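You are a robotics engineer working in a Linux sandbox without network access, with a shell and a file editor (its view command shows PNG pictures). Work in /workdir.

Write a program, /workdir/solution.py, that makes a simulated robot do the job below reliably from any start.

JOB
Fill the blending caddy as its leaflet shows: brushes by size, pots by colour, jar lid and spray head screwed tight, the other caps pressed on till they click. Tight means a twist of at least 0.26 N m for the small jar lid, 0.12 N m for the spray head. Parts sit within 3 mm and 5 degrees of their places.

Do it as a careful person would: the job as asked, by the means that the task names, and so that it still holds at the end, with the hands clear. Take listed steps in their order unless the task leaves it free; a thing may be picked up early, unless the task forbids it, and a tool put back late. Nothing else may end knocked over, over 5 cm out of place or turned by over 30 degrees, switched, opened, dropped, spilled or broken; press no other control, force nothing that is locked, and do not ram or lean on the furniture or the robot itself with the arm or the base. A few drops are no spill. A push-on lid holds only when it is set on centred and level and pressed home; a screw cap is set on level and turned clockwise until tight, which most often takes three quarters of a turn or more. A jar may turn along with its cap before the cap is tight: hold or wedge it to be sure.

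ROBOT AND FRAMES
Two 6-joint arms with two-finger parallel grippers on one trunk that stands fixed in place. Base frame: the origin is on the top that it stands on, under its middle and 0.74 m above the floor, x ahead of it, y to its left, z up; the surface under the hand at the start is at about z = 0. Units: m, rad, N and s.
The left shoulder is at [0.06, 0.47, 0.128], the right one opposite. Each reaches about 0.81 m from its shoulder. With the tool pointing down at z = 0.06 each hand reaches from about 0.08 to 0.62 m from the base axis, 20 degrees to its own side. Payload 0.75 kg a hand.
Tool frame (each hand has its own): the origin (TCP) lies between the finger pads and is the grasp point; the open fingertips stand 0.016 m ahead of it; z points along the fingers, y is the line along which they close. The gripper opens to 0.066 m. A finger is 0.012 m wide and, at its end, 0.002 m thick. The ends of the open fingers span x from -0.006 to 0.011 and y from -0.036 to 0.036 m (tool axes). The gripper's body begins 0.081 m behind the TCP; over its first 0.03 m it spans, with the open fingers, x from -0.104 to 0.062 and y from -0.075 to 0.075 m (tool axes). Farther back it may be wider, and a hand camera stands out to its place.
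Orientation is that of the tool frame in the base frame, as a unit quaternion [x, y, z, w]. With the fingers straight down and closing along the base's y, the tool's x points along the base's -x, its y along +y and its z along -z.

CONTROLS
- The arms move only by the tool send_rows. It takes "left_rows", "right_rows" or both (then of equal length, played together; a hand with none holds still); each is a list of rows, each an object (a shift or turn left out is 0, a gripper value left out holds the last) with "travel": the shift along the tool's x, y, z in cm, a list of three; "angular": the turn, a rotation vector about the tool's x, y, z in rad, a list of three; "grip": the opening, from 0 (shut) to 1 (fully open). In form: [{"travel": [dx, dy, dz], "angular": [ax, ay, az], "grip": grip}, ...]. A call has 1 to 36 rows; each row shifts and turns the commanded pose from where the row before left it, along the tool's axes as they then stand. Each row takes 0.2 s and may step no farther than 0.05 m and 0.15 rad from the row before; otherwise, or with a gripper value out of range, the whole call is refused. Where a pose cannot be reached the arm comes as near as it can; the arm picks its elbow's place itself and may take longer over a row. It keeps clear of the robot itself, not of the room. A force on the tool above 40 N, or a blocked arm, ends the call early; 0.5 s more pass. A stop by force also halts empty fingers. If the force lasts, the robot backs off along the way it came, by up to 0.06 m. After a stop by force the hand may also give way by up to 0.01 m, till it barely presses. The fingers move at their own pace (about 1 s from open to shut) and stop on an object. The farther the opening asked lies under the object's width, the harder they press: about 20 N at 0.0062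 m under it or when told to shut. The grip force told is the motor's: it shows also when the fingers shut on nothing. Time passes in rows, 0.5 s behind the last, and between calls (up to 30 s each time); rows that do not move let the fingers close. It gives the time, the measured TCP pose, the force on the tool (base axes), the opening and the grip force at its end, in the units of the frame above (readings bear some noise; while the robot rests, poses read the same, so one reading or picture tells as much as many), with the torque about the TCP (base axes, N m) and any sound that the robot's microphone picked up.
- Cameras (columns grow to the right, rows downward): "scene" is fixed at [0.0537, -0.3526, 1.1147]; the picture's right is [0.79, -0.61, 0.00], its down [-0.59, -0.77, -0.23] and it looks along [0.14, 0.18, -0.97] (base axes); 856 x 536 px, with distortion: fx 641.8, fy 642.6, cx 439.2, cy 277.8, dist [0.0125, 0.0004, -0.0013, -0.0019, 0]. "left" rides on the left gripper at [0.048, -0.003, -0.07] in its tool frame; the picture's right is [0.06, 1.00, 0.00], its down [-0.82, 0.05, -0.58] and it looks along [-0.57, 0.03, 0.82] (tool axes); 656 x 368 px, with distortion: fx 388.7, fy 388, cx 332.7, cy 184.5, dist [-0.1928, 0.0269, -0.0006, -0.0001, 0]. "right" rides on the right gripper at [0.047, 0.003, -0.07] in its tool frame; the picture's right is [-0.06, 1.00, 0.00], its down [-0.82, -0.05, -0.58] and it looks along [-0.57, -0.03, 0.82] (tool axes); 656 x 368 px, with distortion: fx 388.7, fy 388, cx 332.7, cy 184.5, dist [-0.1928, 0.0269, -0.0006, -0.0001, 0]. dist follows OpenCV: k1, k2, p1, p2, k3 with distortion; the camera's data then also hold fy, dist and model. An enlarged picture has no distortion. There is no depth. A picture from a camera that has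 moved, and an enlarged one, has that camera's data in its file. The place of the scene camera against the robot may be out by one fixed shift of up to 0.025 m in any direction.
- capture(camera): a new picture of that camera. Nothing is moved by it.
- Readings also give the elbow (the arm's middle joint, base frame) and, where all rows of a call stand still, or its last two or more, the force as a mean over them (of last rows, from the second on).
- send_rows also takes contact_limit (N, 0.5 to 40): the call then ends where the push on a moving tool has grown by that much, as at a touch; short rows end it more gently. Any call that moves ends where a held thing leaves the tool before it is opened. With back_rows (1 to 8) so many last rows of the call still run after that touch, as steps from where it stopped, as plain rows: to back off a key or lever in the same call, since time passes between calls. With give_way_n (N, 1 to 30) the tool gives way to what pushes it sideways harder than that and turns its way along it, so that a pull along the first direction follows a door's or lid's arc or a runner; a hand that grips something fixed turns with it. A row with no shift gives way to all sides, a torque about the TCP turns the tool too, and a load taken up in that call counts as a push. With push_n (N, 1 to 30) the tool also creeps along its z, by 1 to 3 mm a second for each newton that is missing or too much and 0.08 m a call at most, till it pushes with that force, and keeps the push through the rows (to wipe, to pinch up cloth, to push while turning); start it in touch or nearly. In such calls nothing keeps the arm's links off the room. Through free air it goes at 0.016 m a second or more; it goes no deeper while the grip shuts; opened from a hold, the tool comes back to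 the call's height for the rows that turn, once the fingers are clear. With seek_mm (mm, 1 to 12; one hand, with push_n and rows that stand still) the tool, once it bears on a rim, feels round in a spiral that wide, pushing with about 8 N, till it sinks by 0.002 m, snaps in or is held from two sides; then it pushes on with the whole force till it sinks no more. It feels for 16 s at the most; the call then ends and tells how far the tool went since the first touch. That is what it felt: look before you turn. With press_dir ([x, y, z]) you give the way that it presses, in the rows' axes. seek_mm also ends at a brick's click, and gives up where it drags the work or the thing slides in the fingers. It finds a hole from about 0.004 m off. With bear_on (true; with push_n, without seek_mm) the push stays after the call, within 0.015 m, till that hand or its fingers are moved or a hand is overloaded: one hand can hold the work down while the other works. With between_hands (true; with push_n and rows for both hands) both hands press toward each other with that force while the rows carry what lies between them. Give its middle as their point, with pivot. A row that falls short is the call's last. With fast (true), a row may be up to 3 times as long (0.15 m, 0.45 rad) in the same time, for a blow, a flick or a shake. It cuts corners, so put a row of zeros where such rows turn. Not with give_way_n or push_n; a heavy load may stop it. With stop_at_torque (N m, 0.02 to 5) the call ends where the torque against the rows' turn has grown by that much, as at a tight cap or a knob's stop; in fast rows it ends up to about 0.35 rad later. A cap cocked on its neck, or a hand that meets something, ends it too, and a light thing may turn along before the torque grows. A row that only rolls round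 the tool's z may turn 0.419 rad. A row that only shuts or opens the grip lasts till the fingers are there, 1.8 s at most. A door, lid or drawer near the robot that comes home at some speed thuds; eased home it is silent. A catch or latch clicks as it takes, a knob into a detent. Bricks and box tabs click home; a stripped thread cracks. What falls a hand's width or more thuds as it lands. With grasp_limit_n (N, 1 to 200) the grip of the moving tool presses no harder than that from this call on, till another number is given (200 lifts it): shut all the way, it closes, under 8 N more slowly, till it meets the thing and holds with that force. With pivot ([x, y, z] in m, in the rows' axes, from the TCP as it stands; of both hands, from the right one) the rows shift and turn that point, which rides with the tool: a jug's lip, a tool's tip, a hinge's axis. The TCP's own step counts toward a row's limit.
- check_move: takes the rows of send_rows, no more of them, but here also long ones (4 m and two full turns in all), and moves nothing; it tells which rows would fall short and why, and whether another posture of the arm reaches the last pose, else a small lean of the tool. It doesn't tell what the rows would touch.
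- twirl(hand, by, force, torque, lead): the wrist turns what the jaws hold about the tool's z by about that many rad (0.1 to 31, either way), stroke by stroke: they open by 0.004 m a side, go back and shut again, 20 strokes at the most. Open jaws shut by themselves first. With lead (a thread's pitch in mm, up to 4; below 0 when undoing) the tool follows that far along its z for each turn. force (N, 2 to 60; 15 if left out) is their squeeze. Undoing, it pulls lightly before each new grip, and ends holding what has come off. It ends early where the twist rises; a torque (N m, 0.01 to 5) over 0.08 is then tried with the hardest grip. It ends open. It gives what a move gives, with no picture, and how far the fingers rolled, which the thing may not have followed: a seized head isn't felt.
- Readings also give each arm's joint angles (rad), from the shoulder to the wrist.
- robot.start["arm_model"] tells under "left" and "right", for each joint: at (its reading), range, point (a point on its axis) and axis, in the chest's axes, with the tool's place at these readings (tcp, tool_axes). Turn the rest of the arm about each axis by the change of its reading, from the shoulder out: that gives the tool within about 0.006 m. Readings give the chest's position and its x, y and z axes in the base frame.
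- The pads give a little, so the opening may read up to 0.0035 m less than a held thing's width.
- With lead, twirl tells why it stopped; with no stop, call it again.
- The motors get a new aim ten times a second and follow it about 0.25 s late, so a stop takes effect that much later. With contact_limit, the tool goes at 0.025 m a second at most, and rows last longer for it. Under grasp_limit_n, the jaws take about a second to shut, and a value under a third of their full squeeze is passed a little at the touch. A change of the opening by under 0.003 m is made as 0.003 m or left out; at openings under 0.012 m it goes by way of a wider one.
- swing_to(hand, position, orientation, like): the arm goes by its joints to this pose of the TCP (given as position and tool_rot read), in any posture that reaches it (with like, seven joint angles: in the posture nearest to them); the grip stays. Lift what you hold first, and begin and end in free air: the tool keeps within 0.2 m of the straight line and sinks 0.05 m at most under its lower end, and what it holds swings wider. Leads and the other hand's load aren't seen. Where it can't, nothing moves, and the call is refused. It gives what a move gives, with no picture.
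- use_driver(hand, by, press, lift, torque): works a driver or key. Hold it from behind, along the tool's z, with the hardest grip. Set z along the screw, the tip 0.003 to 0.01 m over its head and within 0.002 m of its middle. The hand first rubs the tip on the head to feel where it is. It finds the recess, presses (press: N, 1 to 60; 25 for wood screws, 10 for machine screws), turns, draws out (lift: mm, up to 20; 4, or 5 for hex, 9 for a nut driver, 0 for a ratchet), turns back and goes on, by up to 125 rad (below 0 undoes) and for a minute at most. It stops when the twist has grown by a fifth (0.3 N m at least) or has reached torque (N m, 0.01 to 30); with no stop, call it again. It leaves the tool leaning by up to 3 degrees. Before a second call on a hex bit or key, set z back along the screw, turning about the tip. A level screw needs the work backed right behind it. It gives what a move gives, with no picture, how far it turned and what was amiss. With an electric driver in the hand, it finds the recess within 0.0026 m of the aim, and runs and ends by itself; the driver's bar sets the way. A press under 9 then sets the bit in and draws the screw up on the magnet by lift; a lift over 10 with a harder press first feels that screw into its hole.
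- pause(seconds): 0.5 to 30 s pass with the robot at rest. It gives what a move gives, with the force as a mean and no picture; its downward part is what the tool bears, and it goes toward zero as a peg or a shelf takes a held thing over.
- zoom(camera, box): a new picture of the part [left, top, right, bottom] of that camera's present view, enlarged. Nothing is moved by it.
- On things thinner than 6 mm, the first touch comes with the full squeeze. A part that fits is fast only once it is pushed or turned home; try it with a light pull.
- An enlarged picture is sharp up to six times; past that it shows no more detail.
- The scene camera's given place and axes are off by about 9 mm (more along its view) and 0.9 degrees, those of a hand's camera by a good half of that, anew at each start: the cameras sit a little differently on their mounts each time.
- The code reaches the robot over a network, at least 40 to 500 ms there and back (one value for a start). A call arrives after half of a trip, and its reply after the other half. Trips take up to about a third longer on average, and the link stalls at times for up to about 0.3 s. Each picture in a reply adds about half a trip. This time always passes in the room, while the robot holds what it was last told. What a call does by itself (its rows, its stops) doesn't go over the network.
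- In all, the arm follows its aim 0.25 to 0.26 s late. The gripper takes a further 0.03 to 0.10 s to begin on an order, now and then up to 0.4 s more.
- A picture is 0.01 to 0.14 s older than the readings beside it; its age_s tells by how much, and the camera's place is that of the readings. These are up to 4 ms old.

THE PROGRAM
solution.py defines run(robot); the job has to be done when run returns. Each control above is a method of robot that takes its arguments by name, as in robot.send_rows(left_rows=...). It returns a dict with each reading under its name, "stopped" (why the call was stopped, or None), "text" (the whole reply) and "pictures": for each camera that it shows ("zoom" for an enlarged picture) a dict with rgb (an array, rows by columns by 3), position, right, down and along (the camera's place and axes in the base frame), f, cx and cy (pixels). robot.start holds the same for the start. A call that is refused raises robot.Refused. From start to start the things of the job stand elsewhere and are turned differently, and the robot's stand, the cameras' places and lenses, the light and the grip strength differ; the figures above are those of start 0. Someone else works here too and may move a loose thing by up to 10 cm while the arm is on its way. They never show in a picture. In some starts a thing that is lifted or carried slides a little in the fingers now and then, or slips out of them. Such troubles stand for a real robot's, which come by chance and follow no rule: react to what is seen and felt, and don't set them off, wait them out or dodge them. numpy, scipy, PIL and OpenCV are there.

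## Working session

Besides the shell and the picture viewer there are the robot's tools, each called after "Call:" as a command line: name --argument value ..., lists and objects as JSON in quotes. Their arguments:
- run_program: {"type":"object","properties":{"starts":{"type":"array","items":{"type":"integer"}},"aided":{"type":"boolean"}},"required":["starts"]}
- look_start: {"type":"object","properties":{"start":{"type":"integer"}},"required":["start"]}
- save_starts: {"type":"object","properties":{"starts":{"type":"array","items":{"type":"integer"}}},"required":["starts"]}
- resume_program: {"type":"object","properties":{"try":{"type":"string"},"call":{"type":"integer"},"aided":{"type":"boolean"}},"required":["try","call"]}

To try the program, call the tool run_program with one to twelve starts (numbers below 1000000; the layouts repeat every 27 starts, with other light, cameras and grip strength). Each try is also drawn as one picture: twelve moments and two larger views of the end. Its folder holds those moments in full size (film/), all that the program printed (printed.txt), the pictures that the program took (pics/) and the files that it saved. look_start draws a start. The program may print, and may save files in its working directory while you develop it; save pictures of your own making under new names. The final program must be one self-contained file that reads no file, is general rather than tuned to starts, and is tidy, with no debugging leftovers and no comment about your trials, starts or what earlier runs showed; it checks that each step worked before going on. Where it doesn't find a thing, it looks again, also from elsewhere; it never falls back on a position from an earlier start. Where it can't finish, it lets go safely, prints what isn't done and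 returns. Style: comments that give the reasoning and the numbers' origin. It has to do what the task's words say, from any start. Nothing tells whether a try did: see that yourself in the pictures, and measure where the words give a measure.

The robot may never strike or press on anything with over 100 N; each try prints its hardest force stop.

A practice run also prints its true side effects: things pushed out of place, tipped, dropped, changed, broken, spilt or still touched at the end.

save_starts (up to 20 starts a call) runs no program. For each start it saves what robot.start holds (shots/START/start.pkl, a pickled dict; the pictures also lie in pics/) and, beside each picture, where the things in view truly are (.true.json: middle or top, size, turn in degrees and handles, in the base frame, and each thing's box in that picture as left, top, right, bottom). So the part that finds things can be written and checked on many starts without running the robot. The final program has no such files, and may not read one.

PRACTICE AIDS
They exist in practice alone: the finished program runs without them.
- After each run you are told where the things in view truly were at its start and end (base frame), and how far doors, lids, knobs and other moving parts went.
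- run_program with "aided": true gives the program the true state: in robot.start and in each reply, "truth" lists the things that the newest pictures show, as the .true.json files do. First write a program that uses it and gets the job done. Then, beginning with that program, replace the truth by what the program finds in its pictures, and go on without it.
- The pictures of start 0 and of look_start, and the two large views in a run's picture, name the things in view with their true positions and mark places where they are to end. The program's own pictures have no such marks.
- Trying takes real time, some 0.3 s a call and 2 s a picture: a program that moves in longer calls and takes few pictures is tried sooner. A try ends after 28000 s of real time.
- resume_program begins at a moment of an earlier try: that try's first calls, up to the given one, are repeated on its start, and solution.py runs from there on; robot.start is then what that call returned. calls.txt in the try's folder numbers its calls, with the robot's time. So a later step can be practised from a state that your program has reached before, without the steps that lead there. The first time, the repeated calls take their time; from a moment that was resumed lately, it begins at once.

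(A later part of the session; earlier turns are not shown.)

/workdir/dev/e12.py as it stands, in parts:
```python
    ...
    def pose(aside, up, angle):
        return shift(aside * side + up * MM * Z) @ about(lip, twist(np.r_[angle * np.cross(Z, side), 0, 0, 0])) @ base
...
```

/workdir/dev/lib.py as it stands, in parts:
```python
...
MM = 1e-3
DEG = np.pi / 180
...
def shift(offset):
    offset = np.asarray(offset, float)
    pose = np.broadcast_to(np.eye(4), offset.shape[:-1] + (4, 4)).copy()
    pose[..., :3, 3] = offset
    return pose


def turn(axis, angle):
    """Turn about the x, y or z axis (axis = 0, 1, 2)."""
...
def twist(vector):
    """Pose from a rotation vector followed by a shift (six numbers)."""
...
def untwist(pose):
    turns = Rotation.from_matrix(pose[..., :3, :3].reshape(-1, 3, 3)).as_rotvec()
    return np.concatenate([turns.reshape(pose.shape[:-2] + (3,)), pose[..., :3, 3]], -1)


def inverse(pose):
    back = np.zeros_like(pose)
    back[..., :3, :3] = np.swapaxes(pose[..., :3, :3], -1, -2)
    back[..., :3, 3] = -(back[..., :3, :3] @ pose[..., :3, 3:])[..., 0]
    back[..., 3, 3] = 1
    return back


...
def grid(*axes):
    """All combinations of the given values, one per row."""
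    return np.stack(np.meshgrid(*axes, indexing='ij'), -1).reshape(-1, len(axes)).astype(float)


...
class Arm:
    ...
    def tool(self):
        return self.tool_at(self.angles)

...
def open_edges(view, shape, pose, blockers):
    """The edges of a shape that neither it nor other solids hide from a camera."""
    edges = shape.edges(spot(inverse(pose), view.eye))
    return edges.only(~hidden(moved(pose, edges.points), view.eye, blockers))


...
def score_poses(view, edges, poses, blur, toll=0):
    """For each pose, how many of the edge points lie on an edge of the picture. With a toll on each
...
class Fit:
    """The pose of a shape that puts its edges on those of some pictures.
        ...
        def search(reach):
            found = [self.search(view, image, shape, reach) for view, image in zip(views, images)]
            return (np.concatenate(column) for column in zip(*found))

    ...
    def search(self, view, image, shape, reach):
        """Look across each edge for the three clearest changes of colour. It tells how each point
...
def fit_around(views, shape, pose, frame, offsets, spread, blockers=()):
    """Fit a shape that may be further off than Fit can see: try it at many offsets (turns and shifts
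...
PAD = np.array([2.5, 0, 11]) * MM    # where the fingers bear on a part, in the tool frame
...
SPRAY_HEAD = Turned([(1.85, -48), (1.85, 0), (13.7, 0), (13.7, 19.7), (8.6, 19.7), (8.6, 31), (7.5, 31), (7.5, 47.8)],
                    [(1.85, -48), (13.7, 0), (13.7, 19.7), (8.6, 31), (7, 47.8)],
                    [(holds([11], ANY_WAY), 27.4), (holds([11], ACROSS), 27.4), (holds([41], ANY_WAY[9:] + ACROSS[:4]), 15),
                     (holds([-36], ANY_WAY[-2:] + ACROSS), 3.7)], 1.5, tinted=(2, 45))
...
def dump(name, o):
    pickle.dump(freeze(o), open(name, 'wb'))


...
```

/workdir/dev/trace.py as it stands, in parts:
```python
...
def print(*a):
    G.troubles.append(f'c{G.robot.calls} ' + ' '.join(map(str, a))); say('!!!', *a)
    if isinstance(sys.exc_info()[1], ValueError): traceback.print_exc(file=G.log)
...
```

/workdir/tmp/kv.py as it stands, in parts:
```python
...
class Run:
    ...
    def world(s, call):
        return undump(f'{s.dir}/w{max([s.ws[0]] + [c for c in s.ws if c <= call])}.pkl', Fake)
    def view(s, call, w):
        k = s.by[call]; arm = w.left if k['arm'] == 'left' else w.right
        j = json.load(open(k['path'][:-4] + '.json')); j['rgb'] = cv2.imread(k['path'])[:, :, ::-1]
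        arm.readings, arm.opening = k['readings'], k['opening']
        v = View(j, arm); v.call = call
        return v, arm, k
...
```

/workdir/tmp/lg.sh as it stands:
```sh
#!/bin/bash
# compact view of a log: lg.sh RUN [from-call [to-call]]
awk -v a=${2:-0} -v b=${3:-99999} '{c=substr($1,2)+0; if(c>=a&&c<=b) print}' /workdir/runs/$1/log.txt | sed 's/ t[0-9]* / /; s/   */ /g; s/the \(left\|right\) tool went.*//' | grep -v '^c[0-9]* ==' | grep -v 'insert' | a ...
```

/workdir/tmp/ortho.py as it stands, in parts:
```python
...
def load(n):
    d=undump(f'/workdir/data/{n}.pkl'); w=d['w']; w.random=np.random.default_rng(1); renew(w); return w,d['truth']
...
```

View /workdir/tmp/m.png

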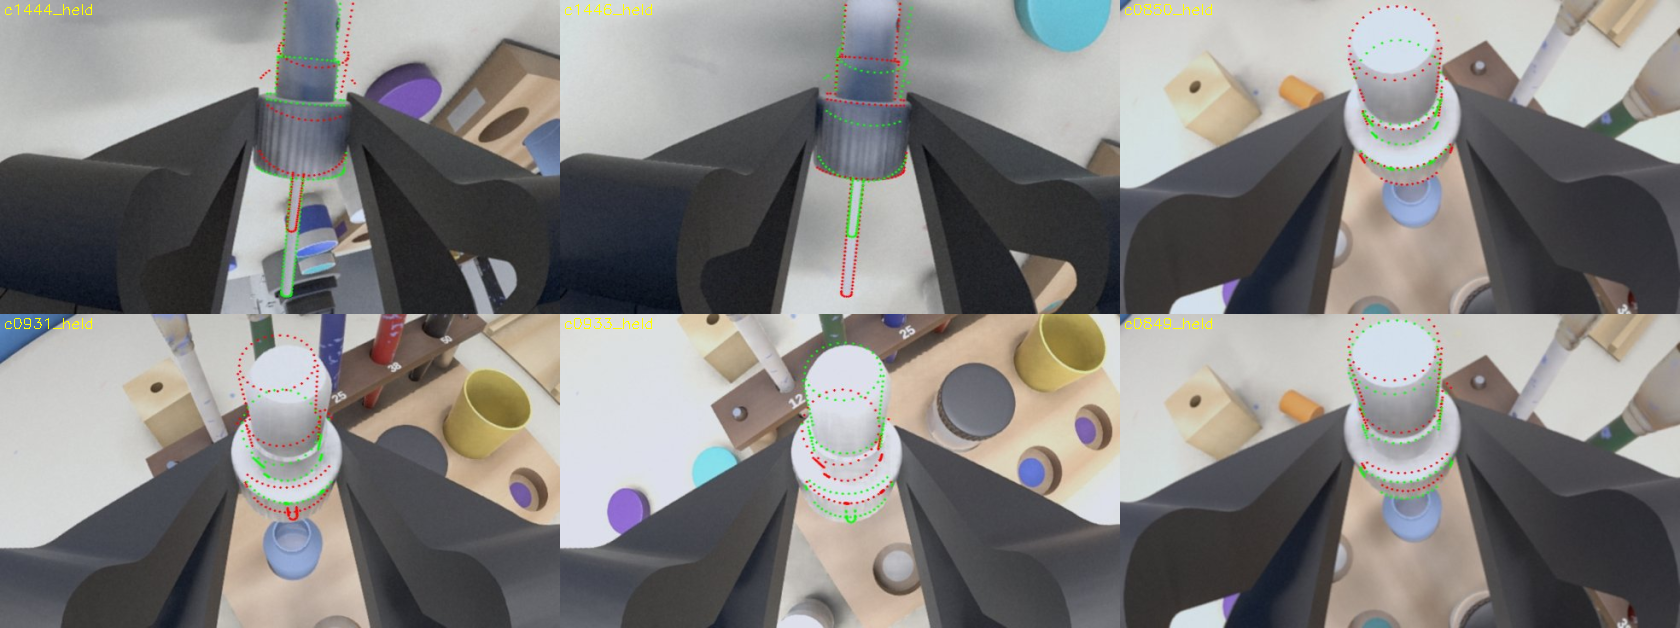

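```bash
cd /workdir; sed -n 75,264p src/30_view.py
```

```text
        bodies = [np.vstack(pair) for pair in zip(slices, slices[1:])]
        bodies.append(grid([-0.02, 0.0285], self.opening / 2 + np.linspace(0.01, 0.06, 6), [-0.06, -0.045]))
        for side, body in itertools.product((-1, 1), bodies):
            pixels, depth = self.pixels(moved(self.tool, body * [1, side, 1]))
            if np.sum(depth > 0.005) > 2:
                cv2.fillConvexPoly(self.fingers, cv2.convexHull(np.rint(pixels[depth > 0.005]).astype(np.int32)), 1)

    def shows(self, pixels):
        """Whether pixels lie in the picture and beside the fingers."""
        index = np.clip(np.rint(pixels).astype(int), 0, self.size - 1)
        return np.all((pixels > 2) & (pixels < self.size - 3), -1) & (self.fingers[index[..., 1], index[..., 0]] == 0)

    def smooth(self, blur):
        """The picture with the bare table as a grey of 170, whatever the camera's gain and cast."""
        return cv2.GaussianBlur(self.rgb.astype(np.float32), (0, 0), blur) * (170 / self.arm.white).astype(np.float32)


def sample(image, pixels):
    """Values of an image between its pixels."""
    flat = pixels.reshape(-1, 2).astype(np.float32)
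    flat = np.vstack([flat, np.zeros((1024 - len(flat) % 1024, 2), np.float32)]).reshape(-1, 1024, 2)
    values = cv2.remap(image, flat, None, cv2.INTER_LINEAR, borderMode=cv2.BORDER_REPLICATE)
    return values.reshape((-1,) + image.shape[2:])[:pixels.size // 2].reshape(pixels.shape[:-1] + image.shape[2:])


def hidden(points, eye, solids):
    """Whether one of some solids lies between points and an eye. What they just stand on doesn't count."""
    ends = np.array(np.broadcast_arrays(points + 1.5 * MM * unit(eye - points), eye))
    low, high = ends.reshape(-1, 3).min(0, initial=9), ends.reshape(-1, 3).max(0, initial=-9)
    behind = np.zeros(ends.shape[1:-1], bool)
    for solid in solids:
        if np.all((solid.low < high) & (solid.high > low)):
            behind |= solid.crosses(ends)
    return behind


class Edges:
    """Points on the edges of a shape, with the edge's direction there.

    sense is 1 where the picture has to be darker on the left of the edge, and 0 where it may be
    either. group tells the edges apart.
    """

    def __init__(self, pieces):
        self.points = np.vstack([piece[0] for piece in pieces])
        self.along = np.vstack([np.broadcast_to(piece[1], np.shape(piece[0])) for piece in pieces])
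        self.sense = np.concatenate([np.full(len(piece[0]), piece[2]) for piece in pieces])
        self.group = np.concatenate([np.full(len(piece[0]), index) for index, piece in enumerate(pieces)])

    def only(self, keep):
        some = copy.copy(self)
        some.points, some.along, some.sense, some.group = (values[keep] for values in (self.points, self.along, self.sense, self.group))
        return some

    def seen_from(self, view, pose):
        """Pixels, the direction across the edge in the picture, and which points are in the picture."""
        pixels, depth = view.pixels(moved(pose, self.points))
        ahead = unit(view.pixels(moved(pose, self.points + 1e-4 * self.along))[0] - pixels)
        return pixels, np.stack([-ahead[..., 1], ahead[..., 0]], -1), view.shows(pixels) & (depth > 0.02)


def open_edges(view, shape, pose, blockers):
    """The edges of a shape that neither it nor other solids hide from a camera."""
    edges = shape.edges(spot(inverse(pose), view.eye))
    return edges.only(~hidden(moved(pose, edges.points), view.eye, blockers))


def contrast(before, after, sense):
    """How much of an edge lies between two colours, whatever the brightness of the picture."""
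    change = (after - before) / (0.5 * (after + before).mean(-1, keepdims=True) + 20)
    return np.where(sense > 0, change.mean(-1), np.sqrt(np.mean(change ** 2, -1)))


def score_poses(view, edges, poses, blur, toll=0):
    """For each pose, how many of the edge points lie on an edge of the picture. With a toll on each
    point in view, a pose gains nothing by merely bringing more of them into the picture."""
    image = view.smooth(blur)
    scores = []
    for first in range(0, len(poses), 1000):
        pixels, across, visible = edges.seen_from(view, poses[first:first + 1000])
        strength = contrast(sample(image, pixels - blur * across), sample(image, pixels + blur * across),
                            edges.sense)
        scores.append(np.sum((np.tanh(strength / 0.1) - toll) * visible, 1))
    return np.concatenate(scores)


class Fit:
    """The pose of a shape that puts its edges on those of some pictures.

    spread says how far the pose may be from the one given: turns about and shifts along the
    axes of a frame, the shape's own if none is given. reaches (pixels) go from coarse to fine.
    A round part may look thicker or thinner than it is by its slack, as the light falls. That
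    growth is fitted too, or it would be taken for a shift along the line of sight.
    """

    def __init__(self, views, shape, pose, spread, reaches, blockers=(), frame=None):
        self.pose, self.growth, self.blockers = pose, 0, blockers
        carry = np.eye(4) if frame is None else inverse(pose) @ frame
        ways = untwist(carry @ twist(np.diag(spread) * 1e-3) @ inverse(carry)) * 1e3
        prior = np.linalg.inv(block_diag(ways.T @ ways, shape.slack ** 2) + 1e-12 * np.eye(7))
        images = [view.smooth(0.7) for view in views]

        def search(reach):
            found = [self.search(view, image, shape, reach) for view, image in zip(views, images)]
            return (np.concatenate(column) for column in zip(*found))

        for reach in reaches:
            slope, offsets, strengths = search(reach)
            drift = np.r_[untwist(inverse(pose) @ self.pose), self.growth]
            step = np.zeros(7)
            for width in np.geomspace(reach, max(reach / 4, 0.5), 6):
                misses = offsets - (slope @ step)[:, None]
                merit = np.tanh(strengths / 0.08) / (1 + (misses / width) ** 2) ** 2
                pick = np.arange(len(merit)), merit.argmax(1)
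                # Edges are found to about half a pixel. Their errors are much alike along an edge,
                # so that any number of points counts for no more than 20 a picture.
                weights = merit[pick] / 0.5 ** 2 / (1 + merit[pick].sum() / (20 * len(views)))
                information = slope.T @ (slope * weights[:, None]) + prior
                step = np.linalg.solve(information, slope.T @ (weights * offsets[pick]) - prior @ drift)
            self.pose, self.growth = self.pose @ twist(step[:6]), self.growth + step[6]
        # A point counts as a hit as far as it lies on a clear edge with no much clearer one beside it.
        _, offsets, strengths = search(5)
        here = np.max(strengths * np.clip(2 - abs(offsets) / 0.8, 0, 1), 1, initial=0)
        self.hits = np.tanh(here / 0.04) * np.minimum(here / (0.6 * strengths[:, 0] + 1e-9), 1)
        self.count = self.hits.sum()
        self.share = self.count / max(len(self.hits), 1)
        self.covariance = np.linalg.inv(information)[:6, :6]

    def search(self, view, image, shape, reach):
        """Look across each edge for the three clearest changes of colour. It tells how each point
        moves across its edge with the pose, and how far off and how clear the changes are."""
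        edges = open_edges(view, shape, self.pose, self.blockers)
        outward = unit(edges.points * [1, 1, 0])
        edges.points = edges.points + self.growth * outward
        pixels, across, visible = edges.seen_from(view, self.pose)
        points, pixels, across = edges.points[visible], pixels[visible], across[visible]
        if not len(points):
            return np.zeros((0, 7)), np.zeros((0, 3)), np.zeros((0, 3))
        gradient = np.stack([np.sum((view.pixels(moved(self.pose, points + 1e-5 * axis))[0] - pixels) * across, 1)
                             for axis in np.eye(3)], 1) / 1e-5
        steps = np.arange(-reach - 1.5, reach + 1.6, 0.5)
        line = pixels[:, None] + steps[:, None] * across[:, None]
        aside = across[:, None, ::-1] * [1, -1]
        colours = sum(sample(image, line + side * aside) for side in (-1.2, 0, 1.2)) / 3
        strength = contrast(colours[:, :-2], colours[:, 2:], edges.sense[visible, None])
        before, peak, after = strength[:, :-2], strength[:, 1:-1], strength[:, 2:]
        offsets = steps[2:-2] + 0.25 * (after - before) / np.maximum(2 * peak - before - after, 1e-6)
        floor = np.maximum(0.018, 0.2 * strength.max(1, keepdims=True))
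        peak = np.where((peak >= before) & (peak > after) & (peak > floor), peak, 0)
        best = np.argsort(-peak, 1)[:, :3]
        strengths = np.take_along_axis(peak, best, 1)
        slope = np.c_[np.cross(points, gradient), gradient, np.sum(gradient * outward[visible], 1)]
        return slope, np.take_along_axis(offsets, best, 1) * (strengths > 0), strengths


def fit_around(views, shape, pose, frame, offsets, spread, blockers=()):
    """Fit a shape that may be further off than Fit can see: try it at many offsets (turns and shifts
    in a frame) and refine the likeliest. Another pose has to match clearly better than the given one."""
    poses = frame @ twist(offsets) @ inverse(frame) @ pose
    ends = moved(poses, np.array([shape.bottom * Z, shape.top * Z, 0.02 * X]))
    scores = sum(score_poses(view, open_edges(view, shape, pose, blockers), poses, 3, 0.5) for view in views)
    costs = 0.1 * length(offsets / (abs(offsets).max(0) + 1e-9))    # small offsets are the likelier ones
    scores -= 2 * abs(scores.max()) * costs
    best = Fit(views, shape, pose, spread, (10, 6, 4, 3, 2), blockers=blockers, frame=frame)
    least, bar = best.count + 2, best.share + 0.1
    for _ in range(3):
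        index = scores.argmax()
        scores[length(ends - ends[index]).max(1) < 4 * MM] = -np.inf
        fit = Fit(views, shape, poses[index], 2 * np.array(spread), (6, 4, 3, 2), blockers=blockers, frame=frame)
        if fit.count > least and fit.share - costs[index] > bar:
            best, bar = fit, fit.share - costs[index]
    return best


class Plan:
    """A level piece of the world, to redraw pictures on as if seen from straight above."""

    def __init__(self, low, high, step):
        self.low, self.step = np.array(low, float), step
        xs, ys = (np.arange(a, b, step) for a, b in zip(low, high))
        self.shape = len(xs), len(ys)
        self.cells = grid(xs, ys).reshape(self.shape + (2,))

    def redraw(self, view, height):
        """The picture on the plane at this height, and where it shows that plane."""
        pixels, depth = view.pixels(np.dstack([self.cells, np.full(self.shape, height)]))
        image = cv2.remap(view.smooth(0.5), pixels.astype(np.float32), None, cv2.INTER_LINEAR)
        return image, view.shows(pixels) & (depth > 0.02)
```

```bash
cd /workdir; grep -n "SPRAY_HEAD" src/40_shapes.py; sed -n '/^class Round/,/^class Brush/p' src/40_shapes.py | head -120; cat tmp/kv.py
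```

```text
350:SPRAY_HEAD = Turned([(1.85, -48), (1.85, 0), (13.7, 0), (13.7, 19.7), (8.6, 19.7), (8.6, 31), (7.5, 31), (7.5, 47.8)],
357:CAPPED = {JAR_LID: Capped(JAR, JAR_LID, 53.4), SPRAY_HEAD: Capped(BOTTLE, SPRAY_HEAD, 57)}
360:SPRAY_HEAD.rests = COMPASS @ shift(17.8 * MM * Z) @ turn(1, 103 * DEG)
361:SPRAY_HEAD.attitudes = yaws(6) @ SPRAY_HEAD.rests[0]
424:              Part('spray head', SPRAY_HEAD, holes['bottle'], 69 * MM, [65, 17], 11, 'bottle', 0.12),
import sys, os, glob, json, pickle, re
sys.path.insert(0,'/workdir/dev')
from lib import *
class Fake:
    class Refused(Exception): pass
class Run:
    def __init__(s, run):
        s.dir = f'/workdir/runs/{run}'
        s.ws = sorted(int(re.findall(r'w(\d+)\.pkl', p)[0]) for p in glob.glob(s.dir + '/w*.pkl'))
        s.kept = pickle.load(open(s.dir + '/kept.pkl', 'rb'))
        pics = sorted((p for p in glob.glob(s.dir + '/pics/*.png') if 'scene' not in p and 'zoom' not in p), key=lambda p: int(os.path.basename(p).split('_')[0]))
        for k, p in zip(s.kept[::-1], pics[::-1]): k['path'] = p
        s.by = {k['call']: k for k in s.kept}
    def world(s, call):
        return undump(f'{s.dir}/w{max([s.ws[0]] + [c for c in s.ws if c <= call])}.pkl', Fake)
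    def view(s, call, w):
        k = s.by[call]; arm = w.left if k['arm'] == 'left' else w.right
        j = json.load(open(k['path'][:-4] + '.json')); j['rgb'] = cv2.imread(k['path'])[:, :, ::-1]
        arm.readings, arm.opening = k['readings'], k['opening']
        v = View(j, arm); v.call = call
        return v, arm, k
def save_im(name, ims, cols=2):
    ims = list(ims); ims += [0 * ims[0]] * (-len(ims) % cols)
    cv2.imwrite(name, np.vstack([np.hstack(ims[i:i + cols]) for i in range(0, len(ims), cols)])[:, :, ::-1])
def mm(v): return '(' + ' '.join(f'{x * 1e3:.1f}' for x in np.ravel(v)) + ')'
def dg(v): return '(' + ' '.join(f'{x / DEG:.1f}' for x in np.ravel(v)) + ')'
```

```bash
cd /workdir; sed -n '/^class Turned/,/^class [A-SU-Z]/p' src/40_shapes.py | head -110; sed -n 335,428p src/40_shapes.py; grep -n "def merit_of" -A12 src/65_relief.py
```

```text
class Turned:
    """A round part along its z.

    outline lists radius and height from the bottom up, and for a flattened part its half thickness
    along y. rings are the circles that show on it, or in it through a mouth of some radius. grips
    lists its kinds of holds: tool poses, and its width there. Its colour shows between the heights tinted, or else on its top.
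    """

    spins = np.arange(24) * 15 * DEG    # turns about its z that change nothing
    rests = np.eye(4)[None]             # the poses in which it can be left on the table
    attitudes = rests                   # and those in which it is looked for
    falls, rescues = [], []             # more attitudes for when it has fallen, and more kinds of holds
    doubles = rests                     # moves after which its edges look much the same
    slack = 0.3 * MM                    # how much its radius may seem to be off
    graze = 0.15                        # seen at less of a slant, the rings on its wall run together

    def __init__(self, outline, rings, grips, spacing=2, mouth=0, tinted=None):
        self.outline = np.array([(*row, row[0])[:3] for row in outline]) * MM
        self.rings, self.spacing = np.array(rings) * MM, spacing * MM
        self.holds, self.mouth = [(poses, width * MM) for poses, width in grips], mouth * MM
        self.radius, self.bottom, self.top = self.outline[:, 0].max(), self.outline[0, 1], self.outline[-1, 1]
        self.reach = np.hypot(self.radius, (self.top - self.bottom) / 2)    # from its middle
        self.patches = [self.wall_patch(*tinted) if tinted else end_patch(self.radius, self.top)]
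        self.bulk = [Solid(shift((a[1] + b[1]) / 2 * Z), [radius, thickness, (b[1] - a[1]) / 2], thickness == radius)
                     for a, b in zip(self.outline, self.outline[1:]) if b[1] > a[1]
                     for radius, _, thickness in [np.maximum(a, b)]]

    def lying(self, height, dip=0):
        """Its pose with the middle at a height (mm) and the upper end dipping by an angle (deg)."""
        return shift(height * MM * Z) @ turn(1, (90 + dip) * DEG) @ turn(2, 90 * DEG) @ shift(-self.top / 2 * Z)

    def section(self, z):
        """Half width and half thickness at a height."""
        return np.stack([np.interp(z, self.outline[:, 1], self.outline[:, axis]) for axis in (0, 2)], -1)

    def wall_patch(self, low, high):
        heights = np.linspace(low, high, 6).repeat(12) * MM
        facing = np.tile(circle(12), (6, 1))
        return np.c_[(self.section(heights) - 0.4 * MM) * facing[:, :2], heights], facing

    def hides(self, points, eye, slants):
        """Whether the body lies between points and the eye, or within some slant of that line."""
        steps = np.geomspace(MM, 0.08, 24)[:, None]
        rays = points[:, None] + steps * unit(eye - points)[:, None]
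        grown = np.minimum(slants[:, None, None] * steps, 1.5 * MM) - 0.15 * MM
        inside = length(rays[..., :2] / (self.section(rays[..., 2]) + grown)) < 1
        hidden = np.any(inside & (rays[..., 2] > self.bottom) & (rays[..., 2] < self.top), 1)
        if self.mouth and eye[2] > self.top:
            exits = points + (eye - points) * (self.top - points[:, 2:]) / (eye[2] - points[:, 2:])
            inner = length(points[:, :2]) < self.section(points[:, 2])[:, 0] - 0.7 * MM
            hidden &= ~(inner & (length(exits[:, :2]) < self.mouth))
        return hidden

    def pieces(self, eye):
        pieces = []
        for radius, z in self.rings:
            points, along, sense = ring_edge(z * Z, radius, 0, self.spacing)
            flatten = [1, self.section(z)[1] / self.section(z)[0], 1]
            pieces.append((points * flatten, unit(along * flatten), sense))
        for (r0, z0, t0), (r1, z1, t1) in zip(self.outline, self.outline[1:]):
            # A cone's outline runs where its surface is edge-on to the eye.
            seen = eye[:2] * [1, (r0 + r1) / (t0 + t1)]
            cosine = (r0 + (r1 - r0) / (z1 - z0 + 1e-9) * (eye[2] - z0)) / (length(seen) + 1e-9)
            if z1 - z0 > 2 * MM and abs(cosine) < 0.97:
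                for angle in heading(seen) + np.array([-1, 1]) * np.arccos(cosine):
                    out = np.array([np.cos(angle), np.sin(angle), 1])
                    pieces.append(straight_edge(out * [r0, t0, z0], out * [r1, t1, z1], self.spacing))
        return pieces

    def edges(self, eye):
        edges = Edges(self.pieces(eye))
        return edges.only(~self.hides(edges.points, eye, self.graze * (edges.group < len(self.rings))))


class Brush(Turned):
ANY_WAY = UPRIGHT + [-50, 50, -60, 60, -70, 70, -80, 80]
ACROSS = [-90, 90, -100, 100, -110, 110, -120, 120, -130, 130]
CADDY, BRIDGE, BLOCK, LEAFLET = Caddy(), Bridge(), Block(), Leaflet()
POT = Vessel([(19, 0), (19, 43.8)], [(19, 0), (19, 11.6), (19, 32.4), (19, 43.8), (17.65, 43.8)],
             [(holds([31], UPRIGHT), 38)], tinted=(16, 28))
POT.patches.append(end_patch(17 * MM, POT.top))
POT_LID = Turned([(21.45, 0), (21.45, 11.3)], [(21.45, 0), (21.4, 11.3)], [(rim_holds(UPRIGHT[:7]), 43), (rim_holds(ANY_WAY[7:11]), 43)])
JAR_LID = Turned([(23.6, 0), (23.6, 12.8)], [(23.6, 0), (23.6, 12.8)], [(rim_holds(UPRIGHT[:7]), 47.2), (rim_holds(ANY_WAY[7:11]), 47.2)])
CUP = Vessel([(23.5, 0), (28, 66)], [(23.5, 0), (22.2, 3), (28, 66), (26.5, 66)], [(holds([52], UPRIGHT), 54.5)],
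             mouth=26.2, tinted=(20, 60))
JAR = Jar([(24, 0), (24, 43), (21, 49.5), (21, 62)], [(24, 0), (22.4, 2), *((24, z) for z in Jar.LABEL), (21, 62), (19.6, 62)],
          [(holds([35], UPRIGHT), 48)], mouth=19.3, tinted=(5, 42))
BOTTLE = Vessel([(18, 0), (18, 48.3), (10.1, 58), (10.1, 73.7)], [(18, 0), (16.9, 2), (18, 48.3), (10.1, 73.7), (8.9, 73.7)],
                [(holds([39], UPRIGHT), 36)], mouth=8.6, tinted=(10, 45))
# The spray head's frame lies at the lower rim of its collar, with the dip tube below it.
SPRAY_HEAD = Turned([(1.85, -48), (1.85, 0), (13.7, 0), (13.7, 19.7), (8.6, 19.7), (8.6, 31), (7.5, 31), (7.5, 47.8)],
                    [(1.85, -48), (13.7, 0), (13.7, 19.7), (8.6, 31), (7, 47.8)],
                    [(holds([11], ANY_WAY), 27.4), (holds([11], ACROSS), 27.4), (holds([41], ANY_WAY[9:] + ACROSS[:4]), 15),
                     (holds([-36], ANY_WAY[-2:] + ACROSS), 3.7)], 1.5, tinted=(2, 45))
OVERCAP = Turned([(10.8, 0), (10.7, 32)], [(10.8, 0), (10.7, 32)],
                 [(holds([19], ANY_WAY), 21.5), (holds([16], ACROSS), 21.5)], 1.5, tinted=(4, 28))
VESSELS = POT, CUP, JAR, BOTTLE
CAPPED = {JAR_LID: Capped(JAR, JAR_LID, 53.4), SPRAY_HEAD: Capped(BOTTLE, SPRAY_HEAD, 57)}
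# The spray head lies on the edges of its collar and its top, which tilts it by 13 degrees.
COMPASS = turn(2, np.arange(8) * 135 * DEG)
SPRAY_HEAD.rests = COMPASS @ shift(17.8 * MM * Z) @ turn(1, 103 * DEG)
SPRAY_HEAD.attitudes = yaws(6) @ SPRAY_HEAD.rests[0]
OVERCAP.rests = np.vstack([OVERCAP.rests, COMPASS @ shift([-16 * MM, 0, 11 * MM]) @ turn(1, 90 * DEG)])
OVERCAP.patches += [end_patch(9 * MM, 0, -1), end_patch(9 * MM, OVERCAP.top)]
OVERCAP.doubles = about(OVERCAP.top / 2 * Z, turn(0, [0, np.pi]))
OVERCAP.attitudes = np.vstack([OVERCAP.attitudes, yaws(8, 180) @ OVERCAP.rests[1]])
# Radius of the handle, half widths at the ferrule and at the bristles, and length.
BRUSHES = {'black': Brush(8.7, 13.1, 25.8, 225), 'red': Brush(7.8, 10, 20, 219.5), 'blue': Brush(6.8, 6.6, 12.8, 213.5),
           'green': Brush(5.9, 4.9, 9.7, 211.5), 'white': Brush(5.1, 4.3, 6.4, 209)}


# The colours of each part's patches, as the logarithms of red, green and blue over those of the
# bare table. They are medians of many pictures, and vary by about 0.1 in brightness, 0.03 in hue.
BRISTLES, WOOD = (-0.36, -0.68, -1.15), (-0.04, -0.19, -0.36)
CLIPPED = 250    # from this value on, a picture no longer tells how bright something is
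COLOURS = {
    'block': [(0.04, -0.07, -0.22)], 'bridge': [(-0.71, -0.92, -1.03)], 'cup': [(-0.1, -0.2, -0.8)],
    'black brush': [(-1.48, -1.45, -1.32), BRISTLES], 'red brush': [(-0.35, -1.31, -1.23), BRISTLES],
    'blue brush': [(-1.43, -1.27, -0.51), BRISTLES], 'green brush': [(-1.23, -0.8, -0.92), BRISTLES],
    'white brush': [(-0.07, -0.06, 0.03), BRISTLES], 'jar': [(-0.14, -0.13, -0.08)], 'bottle': [(-0.62, -0.42, -0.08)],
    'jar lid': [(-1.25, -1.19, -0.99)], 'spray head': [(0.03, 0.04, 0.12)],
    'overcap': [(0.05, -0.38, -1.02), (-0.9, -1.6, -2.6), (-0.4, -0.85, -1.3)],
    'purple pot': [(-1.05, -1.35, -0.65), (-0.62, -1.01, -0.06)], 'blue pot': [(-1.5, -1.2, -0.38), (-1.12, -0.66, 0.21)],
    'teal pot': [(-1.2, -0.5, -0.4), (-0.73, 0.07, 0.18)], 'white pot': [(-0.3, -0.32, -0.29), (0.21, 0.25, 0.32)],
    'purple lid': [(-0.61, -0.89, -0.08)], 'blue lid': [(-0.79, -0.5, 0.25)],
    'teal lid': [(-0.75, -0.01, 0.13)], 'white lid': [(0.21, 0.23, 0.31)]}


class Part:
    """A part and its seat in the caddy's frame. gates are the heights over the seat at which it
    has to pass into a hole or over a rim. Once in, it comes to rest no higher than rest."""

    def __init__(self, name, shape, place=(0, 0), height=0, gates=(), rest=3.5, vessel=None, tight=0, snaps=False, bar=0.2):
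        self.name, self.shape, self.colours = name, shape, np.array(COLOURS[name])
        self.seat = shift([place[0], place[1], height])
        self.gates, self.rest = np.array(gates) * MM, rest * MM
        self.vessel = vessel    # the name of what it still has to be screwed on
        self.tight = tight      # the twist that it still has to be given (N m)
        self.snaps = snaps      # whether it still has to click
        self.pose = None        # where it was last, unless it is in a hand
        self.lost = True        # whether it has to be looked for
        self.seated = False
        self.askew = False      # whether it leans or is turned too far in its seat
        self.bar = bar          # the merit that a close look has to find for it to count as there

    def solids(self):
        return [] if self.pose is None else [solid.at(self.pose) for solid in self.shape.bulk]

    def join(self, vessel):
        """Once its thread has taken, a cap and its vessel are one part."""
        self.name, self.shape, self.vessel = 'closed ' + vessel.name, CAPPED[self.shape], None
        self.colours = np.vstack([self.colours, vessel.colours])
        self.seat, self.gates, self.rest = vessel.seat, vessel.gates, vessel.rest


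def leaflet_parts():
    """All parts, in the order of the leaflet's steps."""
    holes, floor = CADDY.HOLES, CADDY.FLOOR
    colours = ['purple', 'blue', 'teal', 'white']
    parts = [Part('bridge', BRIDGE, CADDY.POSTS.mean(0), CADDY.SHOULDER, [15.5], bar=0.3)]
    parts += [Part(colour + ' brush', shape, holes[colour + ' brush'], floor, [72, 13.6], 7)
              for colour, shape in BRUSHES.items()]
    parts += [Part(name, shape, holes[name], floor, [13.6]) for name, shape in (('cup', CUP), ('jar', JAR), ('bottle', BOTTLE))]
    parts += [Part('jar lid', JAR_LID, holes['jar'], 65.4 * MM, [8.6], 5.5, 'jar', 0.26),
              Part('spray head', SPRAY_HEAD, holes['bottle'], 69 * MM, [65, 17], 11, 'bottle', 0.12),
              Part('overcap', OVERCAP, holes['bottle'], 90.6 * MM, [26, 11], 5.5, snaps=True)]
    parts += [Part(colour + ' pot', POT, holes[colour + ' pot'], floor, [13.6]) for colour in colours]
    parts += [Part(colour + ' lid', POT_LID, holes[colour + ' pot'], 47.3 * MM, [8.7], 5.5, snaps=True) for colour in colours]
    return {part.name: part for part in parts}
140:def merit_of(fit, views, part, unseen=0.5):
141-    """The share of a part's edges that are there, times the likeness of its colours. It is 0.3 to
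142-    0.9 for the part itself, and as a rule under 0.25 for anything but another of the parts."""
143-    return fit.share * likeness(views, part, fit.pose, fit.blockers, unseen) ** (1 / len(part.colours))
144-
145-
146-def match(views, part, pose, blockers):
147-    """Fit a part near a pose. It gives the merit and the pose; the merit is None if no picture shows the place."""
148-    near = best_views(views, part.shape, pose, 12)
149-    if not near:
150-        return None, pose
151-    frame, spread = resting_freedom(part.shape, pose)
152-    fit = Fit(near[:4], part.shape, pose, spread, (7, 4, 3, 2), blockers, frame)
```

```bash
cd /workdir; cat > tmp/sh1.py <<'E'
from kv import *
import lib
names=sys.argv[2:]; out=[]
for r in sorted(os.path.basename(p) for p in glob.glob('/workdir/runs/0[56]*')):
    if int(r[:3])<55 or not os.path.exists(f'/workdir/runs/{r}/kept.pkl'): continue
    try: R=Run(r)
    except Exception as e: continue
    ks=[k for k in R.kept if k['held'] in names and 'path' in k]
    if not ks or not R.ws: continue
    try: w=R.world(ks[0]['call'])
    except Exception as e: print(r,e); continue
    for k in ks:
        v,arm,_=R.view(k['call'],w)
        a=type('A',(),{})(); 
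        out.append(dict(run=r,call=k['call'],held=k['held'],first=k['first'],grasp=k['grasp'],path=k['path'],white=arm.white,opening=k['opening'],
            v={n:getattr(v,n) for n in ('size','focal','centre','dist','pose','tool')},fingers=np.packbits(v.fingers)))
pickle.dump(out,open(sys.argv[1],'wb')); print(len(out),len({(o['run'],o['first'].tobytes()) for o in out}))
E
cd tmp; OMP_NUM_THREADS=1 python3 sh1.py sh.pkl 'spray head'
```

```text
82 46
```

```bash
cd /workdir; cat > tmp/sh2.py <<'E'
from kv import *
import lib, time
def mk(o):
    v=object.__new__(View); vars(v).update(o['v']); v.rgb=np.ascontiguousarray(cv2.imread(o['path'])[:,:,::-1]); v.arm=type('A',(),dict(white=o['white']))
    v.fingers=np.unpackbits(o['fingers'])[:v.rgb.shape[0]*v.rgb.shape[1]].reshape(v.rgb.shape[:2]); return v
def slip(o,v,pose): return untwist(shift(-PAD)@inverse(v.tool)@pose@inverse(o['first'])@shift(PAD))
def spread(shape): return np.r_[np.minimum([0.015, 0.025, 0.015], MM / shape.reach), MM, 0.4 * MM, MM]
def old(o,v,shape=SPRAY_HEAD):
    slides, swings = np.arange(-9, 10, 1.5) * MM, np.arange(-24, 25, 2) * DEG
    return fit_around([v], shape, v.tool @ o['first'], v.tool @ shift(PAD), grid([0], swings, [0], slides, [0], slides), spread(shape))
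def every(o,v,shape=SPRAY_HEAD):
    fr=v.tool@shift(PAD); slides=np.arange(-9,10,1.5)*MM; fits=[]
    for s in np.arange(-36,37,6)*DEG:
        p=fr@turn(1,s)@inverse(fr)@v.tool@o['first']
        poses=fr@twist(grid([0],np.array([-2,0,2])*DEG,[0],slides,[0],slides))@inverse(fr)@p
        sc=score_poses(v,open_edges(v,shape,p,()),poses,2,0.2)
        fits.append(Fit([v],shape,poses[sc.argmax()],2*spread(shape),(6,4,3,2),frame=fr))
    return fits
def d(o,v,f): s=slip(o,v,f.pose); return f'{s[1]/DEG:.0f}({s[3]*1e3:.0f},{s[5]*1e3:.0f}) {f.count:.0f}/{len(f.hits)}'
if __name__=='__main__':
    D=pickle.load(open('sh.pkl','rb')); last=None
    for i,o in enumerate(D):
        v=mk(o); a=old(o,v); fs=sorted(every(o,v),key=lambda f:-(f.count-.25*len(f.hits)))
        b=fs[0]; c=next((f for f in fs if abs(slip(o,v,f.pose)[1]-slip(o,v,b.pose)[1])>6*DEG),b)
        new=o['first'].tobytes()!=last; last=o['first'].tobytes()
        sa,sb=slip(o,v,a.pose),slip(o,v,b.pose)
        if abs(sa[1])>3*DEG or abs(sb[1])>3*DEG or a.share<.45: print('*' if new else ' ',i,o['run'][:3]+o['run'][9:],o['call'],'old',d(o,v,a),'| best',d(o,v,b),'| 2nd',d(o,v,c),flush=True)
E
cd tmp; time OMP_NUM_THREADS=1 python3 sh2.py
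```

```text
* 0 05733 715 old 1(0,1) 46/63 | best 13(1,3) 46/116 | 2nd -1(0,1) 25/45
* 1 062191 1459 old -0(-1,-0) 45/54 | best 24(9,9) 44/55 | 2nd 16(5,9) 41/52
* 4 062193 105 old -0(0,0) 37/54 | best -4(-0,9) 37/53 | 2nd 28(1,9) 34/52
* 7 062196 1167 old 0(0,0) 28/35 | best -18(7,-9) 28/39 | 2nd -10(7,-9) 25/33
* 13 062200 104 old -0(0,0) 35/43 | best -28(12,6) 41/46 | 2nd -18(6,8) 38/46
* 16 062203 1311 old 1(1,-0) 47/65 | best -21(9,8) 51/69 | 2nd -15(6,9) 49/67
* 19 062204 767 old 2(-0,-1) 52/107 | best 4(0,-1) 63/99 | 2nd -16(9,6) 56/90
* 22 062206 1189 old -0(0,-0) 60/105 | best 12(-3,8) 66/119 | 2nd -2(-1,3) 55/111
  23 062206 1190 old -0(0,-0) 63/105 | best 12(-3,8) 66/119 | 2nd -4(-4,6) 58/121
* 25 062207 105 old -0(0,0) 25/28 | best -12(-2,3) 29/34 | 2nd -4(-4,8) 29/34
* 29 062208 1289 old 1(-1,-1) 74/120 | best -10(-9,4) 70/135 | 2nd -3(-4,2) 54/114
  30 062208 1290 old 1(-1,-1) 74/120 | best -9(-8,3) 68/130 | 2nd -1(-3,2) 56/122
* 34 069298 120 old -0(-1,-0) 36/56 | best -33(10,9) 43/75 | 2nd 28(-10,10) 36/61
* 40 069301 120 old 0(0,0) 20/31 | best -26(9,7) 27/43 | 2nd -38(8,7) 32/69
* 43 069302 1000 old -1(0,0) 9/20 | best 32(4,10) 34/100 | 2nd -18(-5,6) 14/31
* 46 069303 823 old 1(0,1) 50/63 | best 7(-2,9) 68/121 | 2nd -1(-1,2) 51/63
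  47 069303 824 old 1(0,1) 49/63 | best 7(-2,9) 68/121 | 2nd -1(-1,2) 50/63
* 48 069305 163 old -0(-0,-0) 32/37 | best -32(3,9) 37/69 | 2nd 34(9,9) 28/35
* 52 069306 849 old -0(-2,-1) 73/113 | best 10(-6,7) 67/122 | 2nd -3(-3,-2) 51/125
  53 069306 850 old 12(-2,3) 64/114 | best 10(-6,7) 67/122 | 2nd -1(-6,5) 51/119
* 54 069306 1444 old -30(-5,0) 140/166 | best -30(-5,0) 141/169 | 2nd -23(-9,6) 113/184
  55 069306 1446 old -1(-1,-1) 64/146 | best -29(-5,-1) 129/166 | 2nd -21(-8,4) 107/184
  56 069306 1448 old -30(-5,0) 140/166 | best -30(-5,0) 140/166 | 2nd -23(-8,5) 112/184
  57 069306 1452 old -1(-1,-1) 62/146 | best -29(-5,-1) 130/170 | 2nd -21(-8,4) 104/187
  58 069306 1454 old -30(-5,0) 142/166 | best -30(-6,0) 143/168 | 2nd -23(-8,5) 112/184
  59 069306 1456 old -0(-1,-1) 66/147 | best -29(-5,-1) 125/167 | 2nd -22(-8,4) 105/180
  60 069306 1460 old -0(-1,-1) 69/149 | best -29(-5,-1) 114/165 | 2nd -14(-6,3) 100/169
  61 069306 1470 old -24(-6,1) 126/169 | best -24(-6,1) 126/169 | 2nd -33(-7,1) 101/172
  62 069306 1472 old -1(-2,-1) 70/147 | best -24(-6,0) 125/170 | 2nd -15(-7,4) 112/188
  63 069306 1474 old -24(-6,0) 125/169 | best -25(-6,1) 127/169 | 2nd -33(-7,1) 98/172
  64 069306 1478 old -24(-6,0) 137/166 | best -24(-6,1) 136/167 | 2nd -16(-9,6) 103/201
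* 67 069319 163 old 0(-1,-0) 44/48 | best -10(-7,10) 51/57 | 2nd -26(-8,8) 53/68
* 71 069320 931 old 19(-3,2) 65/120 | best 15(-7,7) 68/123 | 2nd 22(-7,9) 40/75
  72 069320 933 old 0(-1,-1) 27/139 | best 17(-2,1) 53/119 | 2nd 4(4,-9) 40/108
  73 069320 935 old 19(-3,2) 65/120 | best 15(-8,7) 66/125 | 2nd 2(-8,4) 56/145
* 79 069322 960 old 1(0,1) 14/17 | best 24(-9,-9) 40/43 | 2nd 15(-9,-7) 38/46
real	1m19.840s
user	1m15.203s
sys	0m6.283s
```

```bash
cd /workdir; python3 - <<'E'
import glob,re,collections
S=collections.defaultdict(list)
for f in sorted(glob.glob('runs/06*/log.txt')):
    cur=None
    for l in open(f):
        m=re.search(r' take (.*) (left|right) lean (-?\d+) .* w ([\d.]+) gap',l)
        if m: cur=(re.sub('^(purple|blue|teal|white) (pot|lid)',r'\2',m[1]),float(m[4]),m[3])
        m=re.search(r'held w ([\d.]+)',l) or re.search(r'closed to (\d+) mm',l)
        if m and cur: S[cur[:2]].append((round(cur[1]-float(m[1]),1),f[5:8]+f[14:17],cur[2]))
for k,v in S.items():
    v.sort(); print(k,len(v),v[0][0],v[len(v)//2][0],v[-4:])
E
grep -h "grip at" runs/069_start320/raw.txt | sed -n 30,50p | awk '{print $1,$3,$(NF-2),$(NF-1),$NF}' | tr '\n' ';'; grep -h -A1 "take jar right\|take jar left" runs/069*/log.txt | grep take | cut -d' ' -f3-14 | head -20
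```

```text
('bridge', 34.0) 46 0.6 1.0 [(1.1, '063214', '-15'), (1.1, '069302', '0'), (1.1, '069319', '-15'), (1.2, '069298', '-15')]
('black brush', 17.4) 127 -1.8 0.6 [(0.9, '063206', '-55'), (0.9, '063207', '-55'), (0.9, '066203', '-55'), (0.9, '066203', '-55')]
('red brush', 15.6) 117 -0.1 0.4 [(0.7, '069305', '-75'), (0.8, '0608/l', '-75'), (0.8, '062210', '-65'), (0.8, '066213', '-65')]
('blue brush', 13.6) 108 0.6 0.9 [(1.1, '068191', '-75'), (1.1, '069303', '-75'), (1.2, '069298', '55'), (2.8, '062210', '-75')]
('green brush', 11.8) 111 0.8 1.1 [(1.2, '069306', '-75'), (1.2, '069320', '-75'), (2.0, '063199', '-65'), (3.0, '063210', '-65')]
('white brush', 10.2) 128 1.2 1.4 [(1.6, '069302', '-65'), (1.6, '069305', '-55'), (1.6, '069306', '-55'), (1.7, '063214', '-65')]
('overcap', 21.5) 43 2.2 2.9 [(3.0, '069301', '-80'), (3.0, '069319', '80'), (3.1, '069298', '-60'), (3.1, '069298', '-70')]
('cup', 54.5) 41 0.9 2.0 [(3.0, '069301', '20'), (3.1, '062200', '-30'), (3.1, '069322', '-20'), (3.3, '062193', '-40')]
('jar', 48.0) 28 3.1 4.1 [(4.8, '069320', '30'), (5.0, '069320', '30'), (5.0, '069320', '30'), (5.0, '069322', '30')]
('bottle', 36.0) 26 1.0 1.6 [(1.9, '069300', '30'), (1.9, '069321', '30'), (2.1, '062203', '30'), (2.1, '069303', '20')]
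('jar lid', 47.2) 34 -0.4 -0.1 [(0.2, '069319', '20'), (0.2, '069321', '-30'), (0.4, '069298', '20'), (47.2, '062207', '-30')]
('closed jar', 47.2) 2 -0.4 0.0 [(-0.4, '062196', '-10'), (0.0, '062191', '-10')]
('spray head', 3.7) 16 0.8 1.1 [(1.2, '069301', '-110'), (1.2, '069319', '-80'), (1.3, '062203', '-120'), (1.3, '069322', '120')]
('spray head', 27.4) 29 1.3 1.7 [(2.1, '069306', '-50'), (2.2, '062208', '-50'), (2.2, '069298', '-70'), (2.2, '069301', '-60')]
('pot', 38.0) 89 1.0 1.5 [(1.7, '069305', '0'), (1.7, '069320', '0'), (1.8, '069303', '10'), (1.8, '069303', '10')]
('lid', 43.0) 91 0.5 0.8 [(1.3, '069301', '-30'), (1.3, '069320', '-20'), (1.3, '069320', '-30'), (1.4, '062191', '-30')]
('closed bottle', 27.4) 1 2.0 2.0 [(2.0, '062206', '-10')]
c658 r w 62.1 0.0;c697 r w 43.2 31.5;c717 r w 62.1 0.1;c726 r w 34.3 31.1;c747 r w 50.3 0.0;c756 r w 47.5 30.6;c777 r w 57.4 0.0;c781 r w 47.3 30.5;c785 r w 57.1 0.1;c789 r w 47.3 30.5;c793 r w 57.1 0.1;c797 r w 47.4 30.9;c801 r w 57.3 0.1;c805 r w 47.3 31.1;c821 l w 45.6 30.8;c826 l w 65.5 0.2;c890 r w 61.2 0.0;c899 r w 2.9 13.7;c917 r w 17.8 0.1;c928 r w 26.0 31.2;c1034 r w 41.8 0.0; take jar left lean -40 head -15 w 48.0 gap 7.0
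 take jar left lean 40 head 165 w 48.0 gap 7.0
 take jar left lean 30 head 180 w 48.0 gap 7.0
 take jar left lean 30 head 135 w 48.0 gap 7.0
 take jar left lean 40 head -75 w 48.0 gap 7.0
 take jar left lean 30 head -165 w 48.0 gap 7.0
 take jar right lean 30 head 150 w 48.0 gap 7.0
 take jar left lean 20 head 45 w 48.0 gap 7.0
 take jar right lean 30 head 165 w 48.0 gap 7.0
 take jar left lean 30 head 165 w 48.0 gap 7.0
 take jar left lean 40 head 165 w 48.0 gap 7.0
 take jar right lean 30 head 150 w 48.0 gap 7.0
 take jar right lean 30 head 90 w 48.0 gap 7.0
 take jar right lean 30 head 90 w 48.0 gap 7.0
 take jar left lean -30 head -45 w 48.0 gap 7.0
 take jar right lean 30 head -45 w 48.0 gap 7.0
 take jar left lean 30 head 180 w 48.0 gap 7.0
 take jar left lean 30 head 180 w 48.0 gap 7.0
```

```bash
cd /workdir; for s in 321 302 298; do grep -B3 -A1 "SHORT" runs/069_start$s/log.txt | cut -d' ' -f1,3- | cut -c1-330; echo; done; grep -h "heard" runs/069*/log.txt | sed 's/.*\[//; s/[0-9.]* s//g' | sort | uniq -c; for d in runs/069*; do grep -h "grip at" $d/raw.txt | awk '{if($NF+0>m)m=$NF+0} END{printf "%s ",m}'; done; echo; bash tmp/lg.sh 069_start297 245 300 | cut -c1-400
```

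```text
c1184   seated blue pot 158/167 merit 0.70 off (-1.1 0.6 0.6) (-0.5 0.6 0.0) mid (-0.8 0.8)
c1184 == teal pot
c1184  take teal pot right lean 20 head -75 w 38.0 gap 7.0 at (89.4 33.6 0.0)
c1185 SHORT from [ 0.69  0.36  1.55  0.36  1.32 -1.82] goal [ 1.35  0.71  0.98  0.32  1.62 -2.06] at [ 1.35  0.75  0.91  0.32  1.64 -2.05] ["right joints allow a turn about the tool's z of: [5.061, -0.873]"]
c1185 !!! Trouble: the right arm fell short by 0.034 m.

c1409 == purple lid
c1409  take purple lid right lean -30 head -75 w 43.0 gap 7.0 at (421.0 84.7 0.5)
c1413   sight 77/77 merit 0.91 moved (-0.1 -0.1 -0.2) turned (0.0 -0.0 -0.0)
c1414 SHORT from [ 1.16  0.87  0.82 -0.44  1.14 -2.13] goal [ 1.12  1.01  0.68 -0.44  1.12 -2.15] at [ 1.12  0.98  0.75 -0.43  1.09 -2.15] ["right joints allow a turn about the tool's z of: [5.061, -0.873]"]
c1414 !!! Trouble: the right arm fell short by 0.031 m.

c1371   seated white pot 83/164 merit 0.40 off (0.4 -1.0 0.3) (-0.3 0.7 -0.0) mid (0.7 -0.8)
c1371 == purple lid
c1371  take purple lid right lean -30 head -45 w 43.0 gap 7.0 at (415.6 120.2 1.0)
c1373 SHORT from [ 1.27  0.35  1.5  -0.17  1.38  2.09] goal [ 1.09  0.83  0.9  -0.19  0.92 -2.76] at [ 1.08  0.79  0.96 -0.2   0.88 -2.76] ["right joints allow a turn about the tool's z of: [5.76, -0.175]"]
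c1373 !!! Trouble: the right arm fell short by 0.033 m.

      1 'heard: thud']
     60 'heard:nap']
      1 -0.0002, 0.0005, -0.0083] | heard:nap |topped in row 2 (right hand): itank and bears again, or is held from twoides; the commanded pose is now the m
      1 -0.0003, -0.0003, -0.0006] | heard:nap |topped in row 2 (right hand): itank and bears again, or is held from twoides; the commanded pose is now the 
      1 -0.0003, -0.0007, -0.0008] | heard:nap |topped in row 2 (right hand): itank and bears again, or is held from twoides; the commanded pose is now the 
      1 -0.0003, -0.0008, -0.0005] | heard:nap |topped in row 2 (right hand): itank and bears again, or is held from twoides; the commanded pose is now the 
      1 -0.0003, -0.0012, -0.0011] | heard:nap |topped in row 2 (right hand): itank and bears again, or is held from twoides; the commanded pose is now the 
      1 -0.0004, 0.0003, -0.0008] | heard:nap |topped in row 2 (left hand): itank and bears again, or is held from twoides; the commanded pose is now the mea
      1 -0.0005, -0.0008, -0.0008] | heard:nap |topped in row 2 (right hand): itank and bears again, or is held from twoides; the commanded pose is now the 
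      1 -0.0006, -0.0001, -0.0007] | heard:nap |topped in row 2 (right hand): itank and bears again, or is held from twoides; the commanded pose is now the 
      1 -0.0006, 0.0007, -0.0067] | heard:nap |topped in row 2 (right hand): itank and bears again, or is held from twoides; the commanded pose is now the m
      1 -0.0007, 0.0, -0.0008] | heard:nap |topped in row 2 (right hand): itank and bears again, or is held from twoides; the commanded pose is now the meas
      1 -0.0008, -0.0008, -0.0007] | heard:nap |topped in row 2 (right hand): itank and bears again, or is held from twoides; the commanded pose is now the 
      1 0.0001, 0.0011, -0.0008] | heard:nap |topped in row 2 (left hand): itank and bears again, or is held from twoides; the commanded pose is now the meas
      1 0.0002, 0.0009, -0.001] | heard:nap |topped in row 2 (left hand): itank and bears again, or is held from twoides; the commanded pose is now the measu
      1 0.0004, 0.0003, -0.0021] | heard:nap |topped in row 2 (left hand): itank and bears again, or is held from twoides; the commanded pose is now the meas
23.8 33.4 26.6 33.6 33.7 33.4 33.8 28.6 30.6 31.5 25.5 25.6 
 |d 77 -> -3.1 |seated black brush 49/56 m0.56 off (1.6 -2.5 -0.5) (0.3 -1.3 0.0) mid (-1.0 -3.2) true (-0.9 -2.1) tilt 1 yaw 0
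c250 take red brush right lean -75 head 160 w 15.6 gap 7.0 at (240.1 -458.3 24.5) |sight 98/105 m0.73 moved (-0.3 -0.4 -0.5) |held w 15.2 off (0.1 0.0 -0.9) ease 1.0 |['heard: thud']
c259 !!! Trouble: the right arm was stopped: stopped in row 7 (right hand): the held thing left the tool; the commanded pose is now the measured one. |fit caddy 1628/1711 (-0.2 0.1 -0.1) (-0.1) |search red brush |found {'red brush': '(-25.2 22.9 3.5) up -0.17 z 0.023'}
c291 take red brush right lean -75 head 160 w 15.6 gap 7.0 at (305.3 -439.8 41.3) |sight 97/105 m0.77 moved (-1.1 -0.5 1.1) 
```

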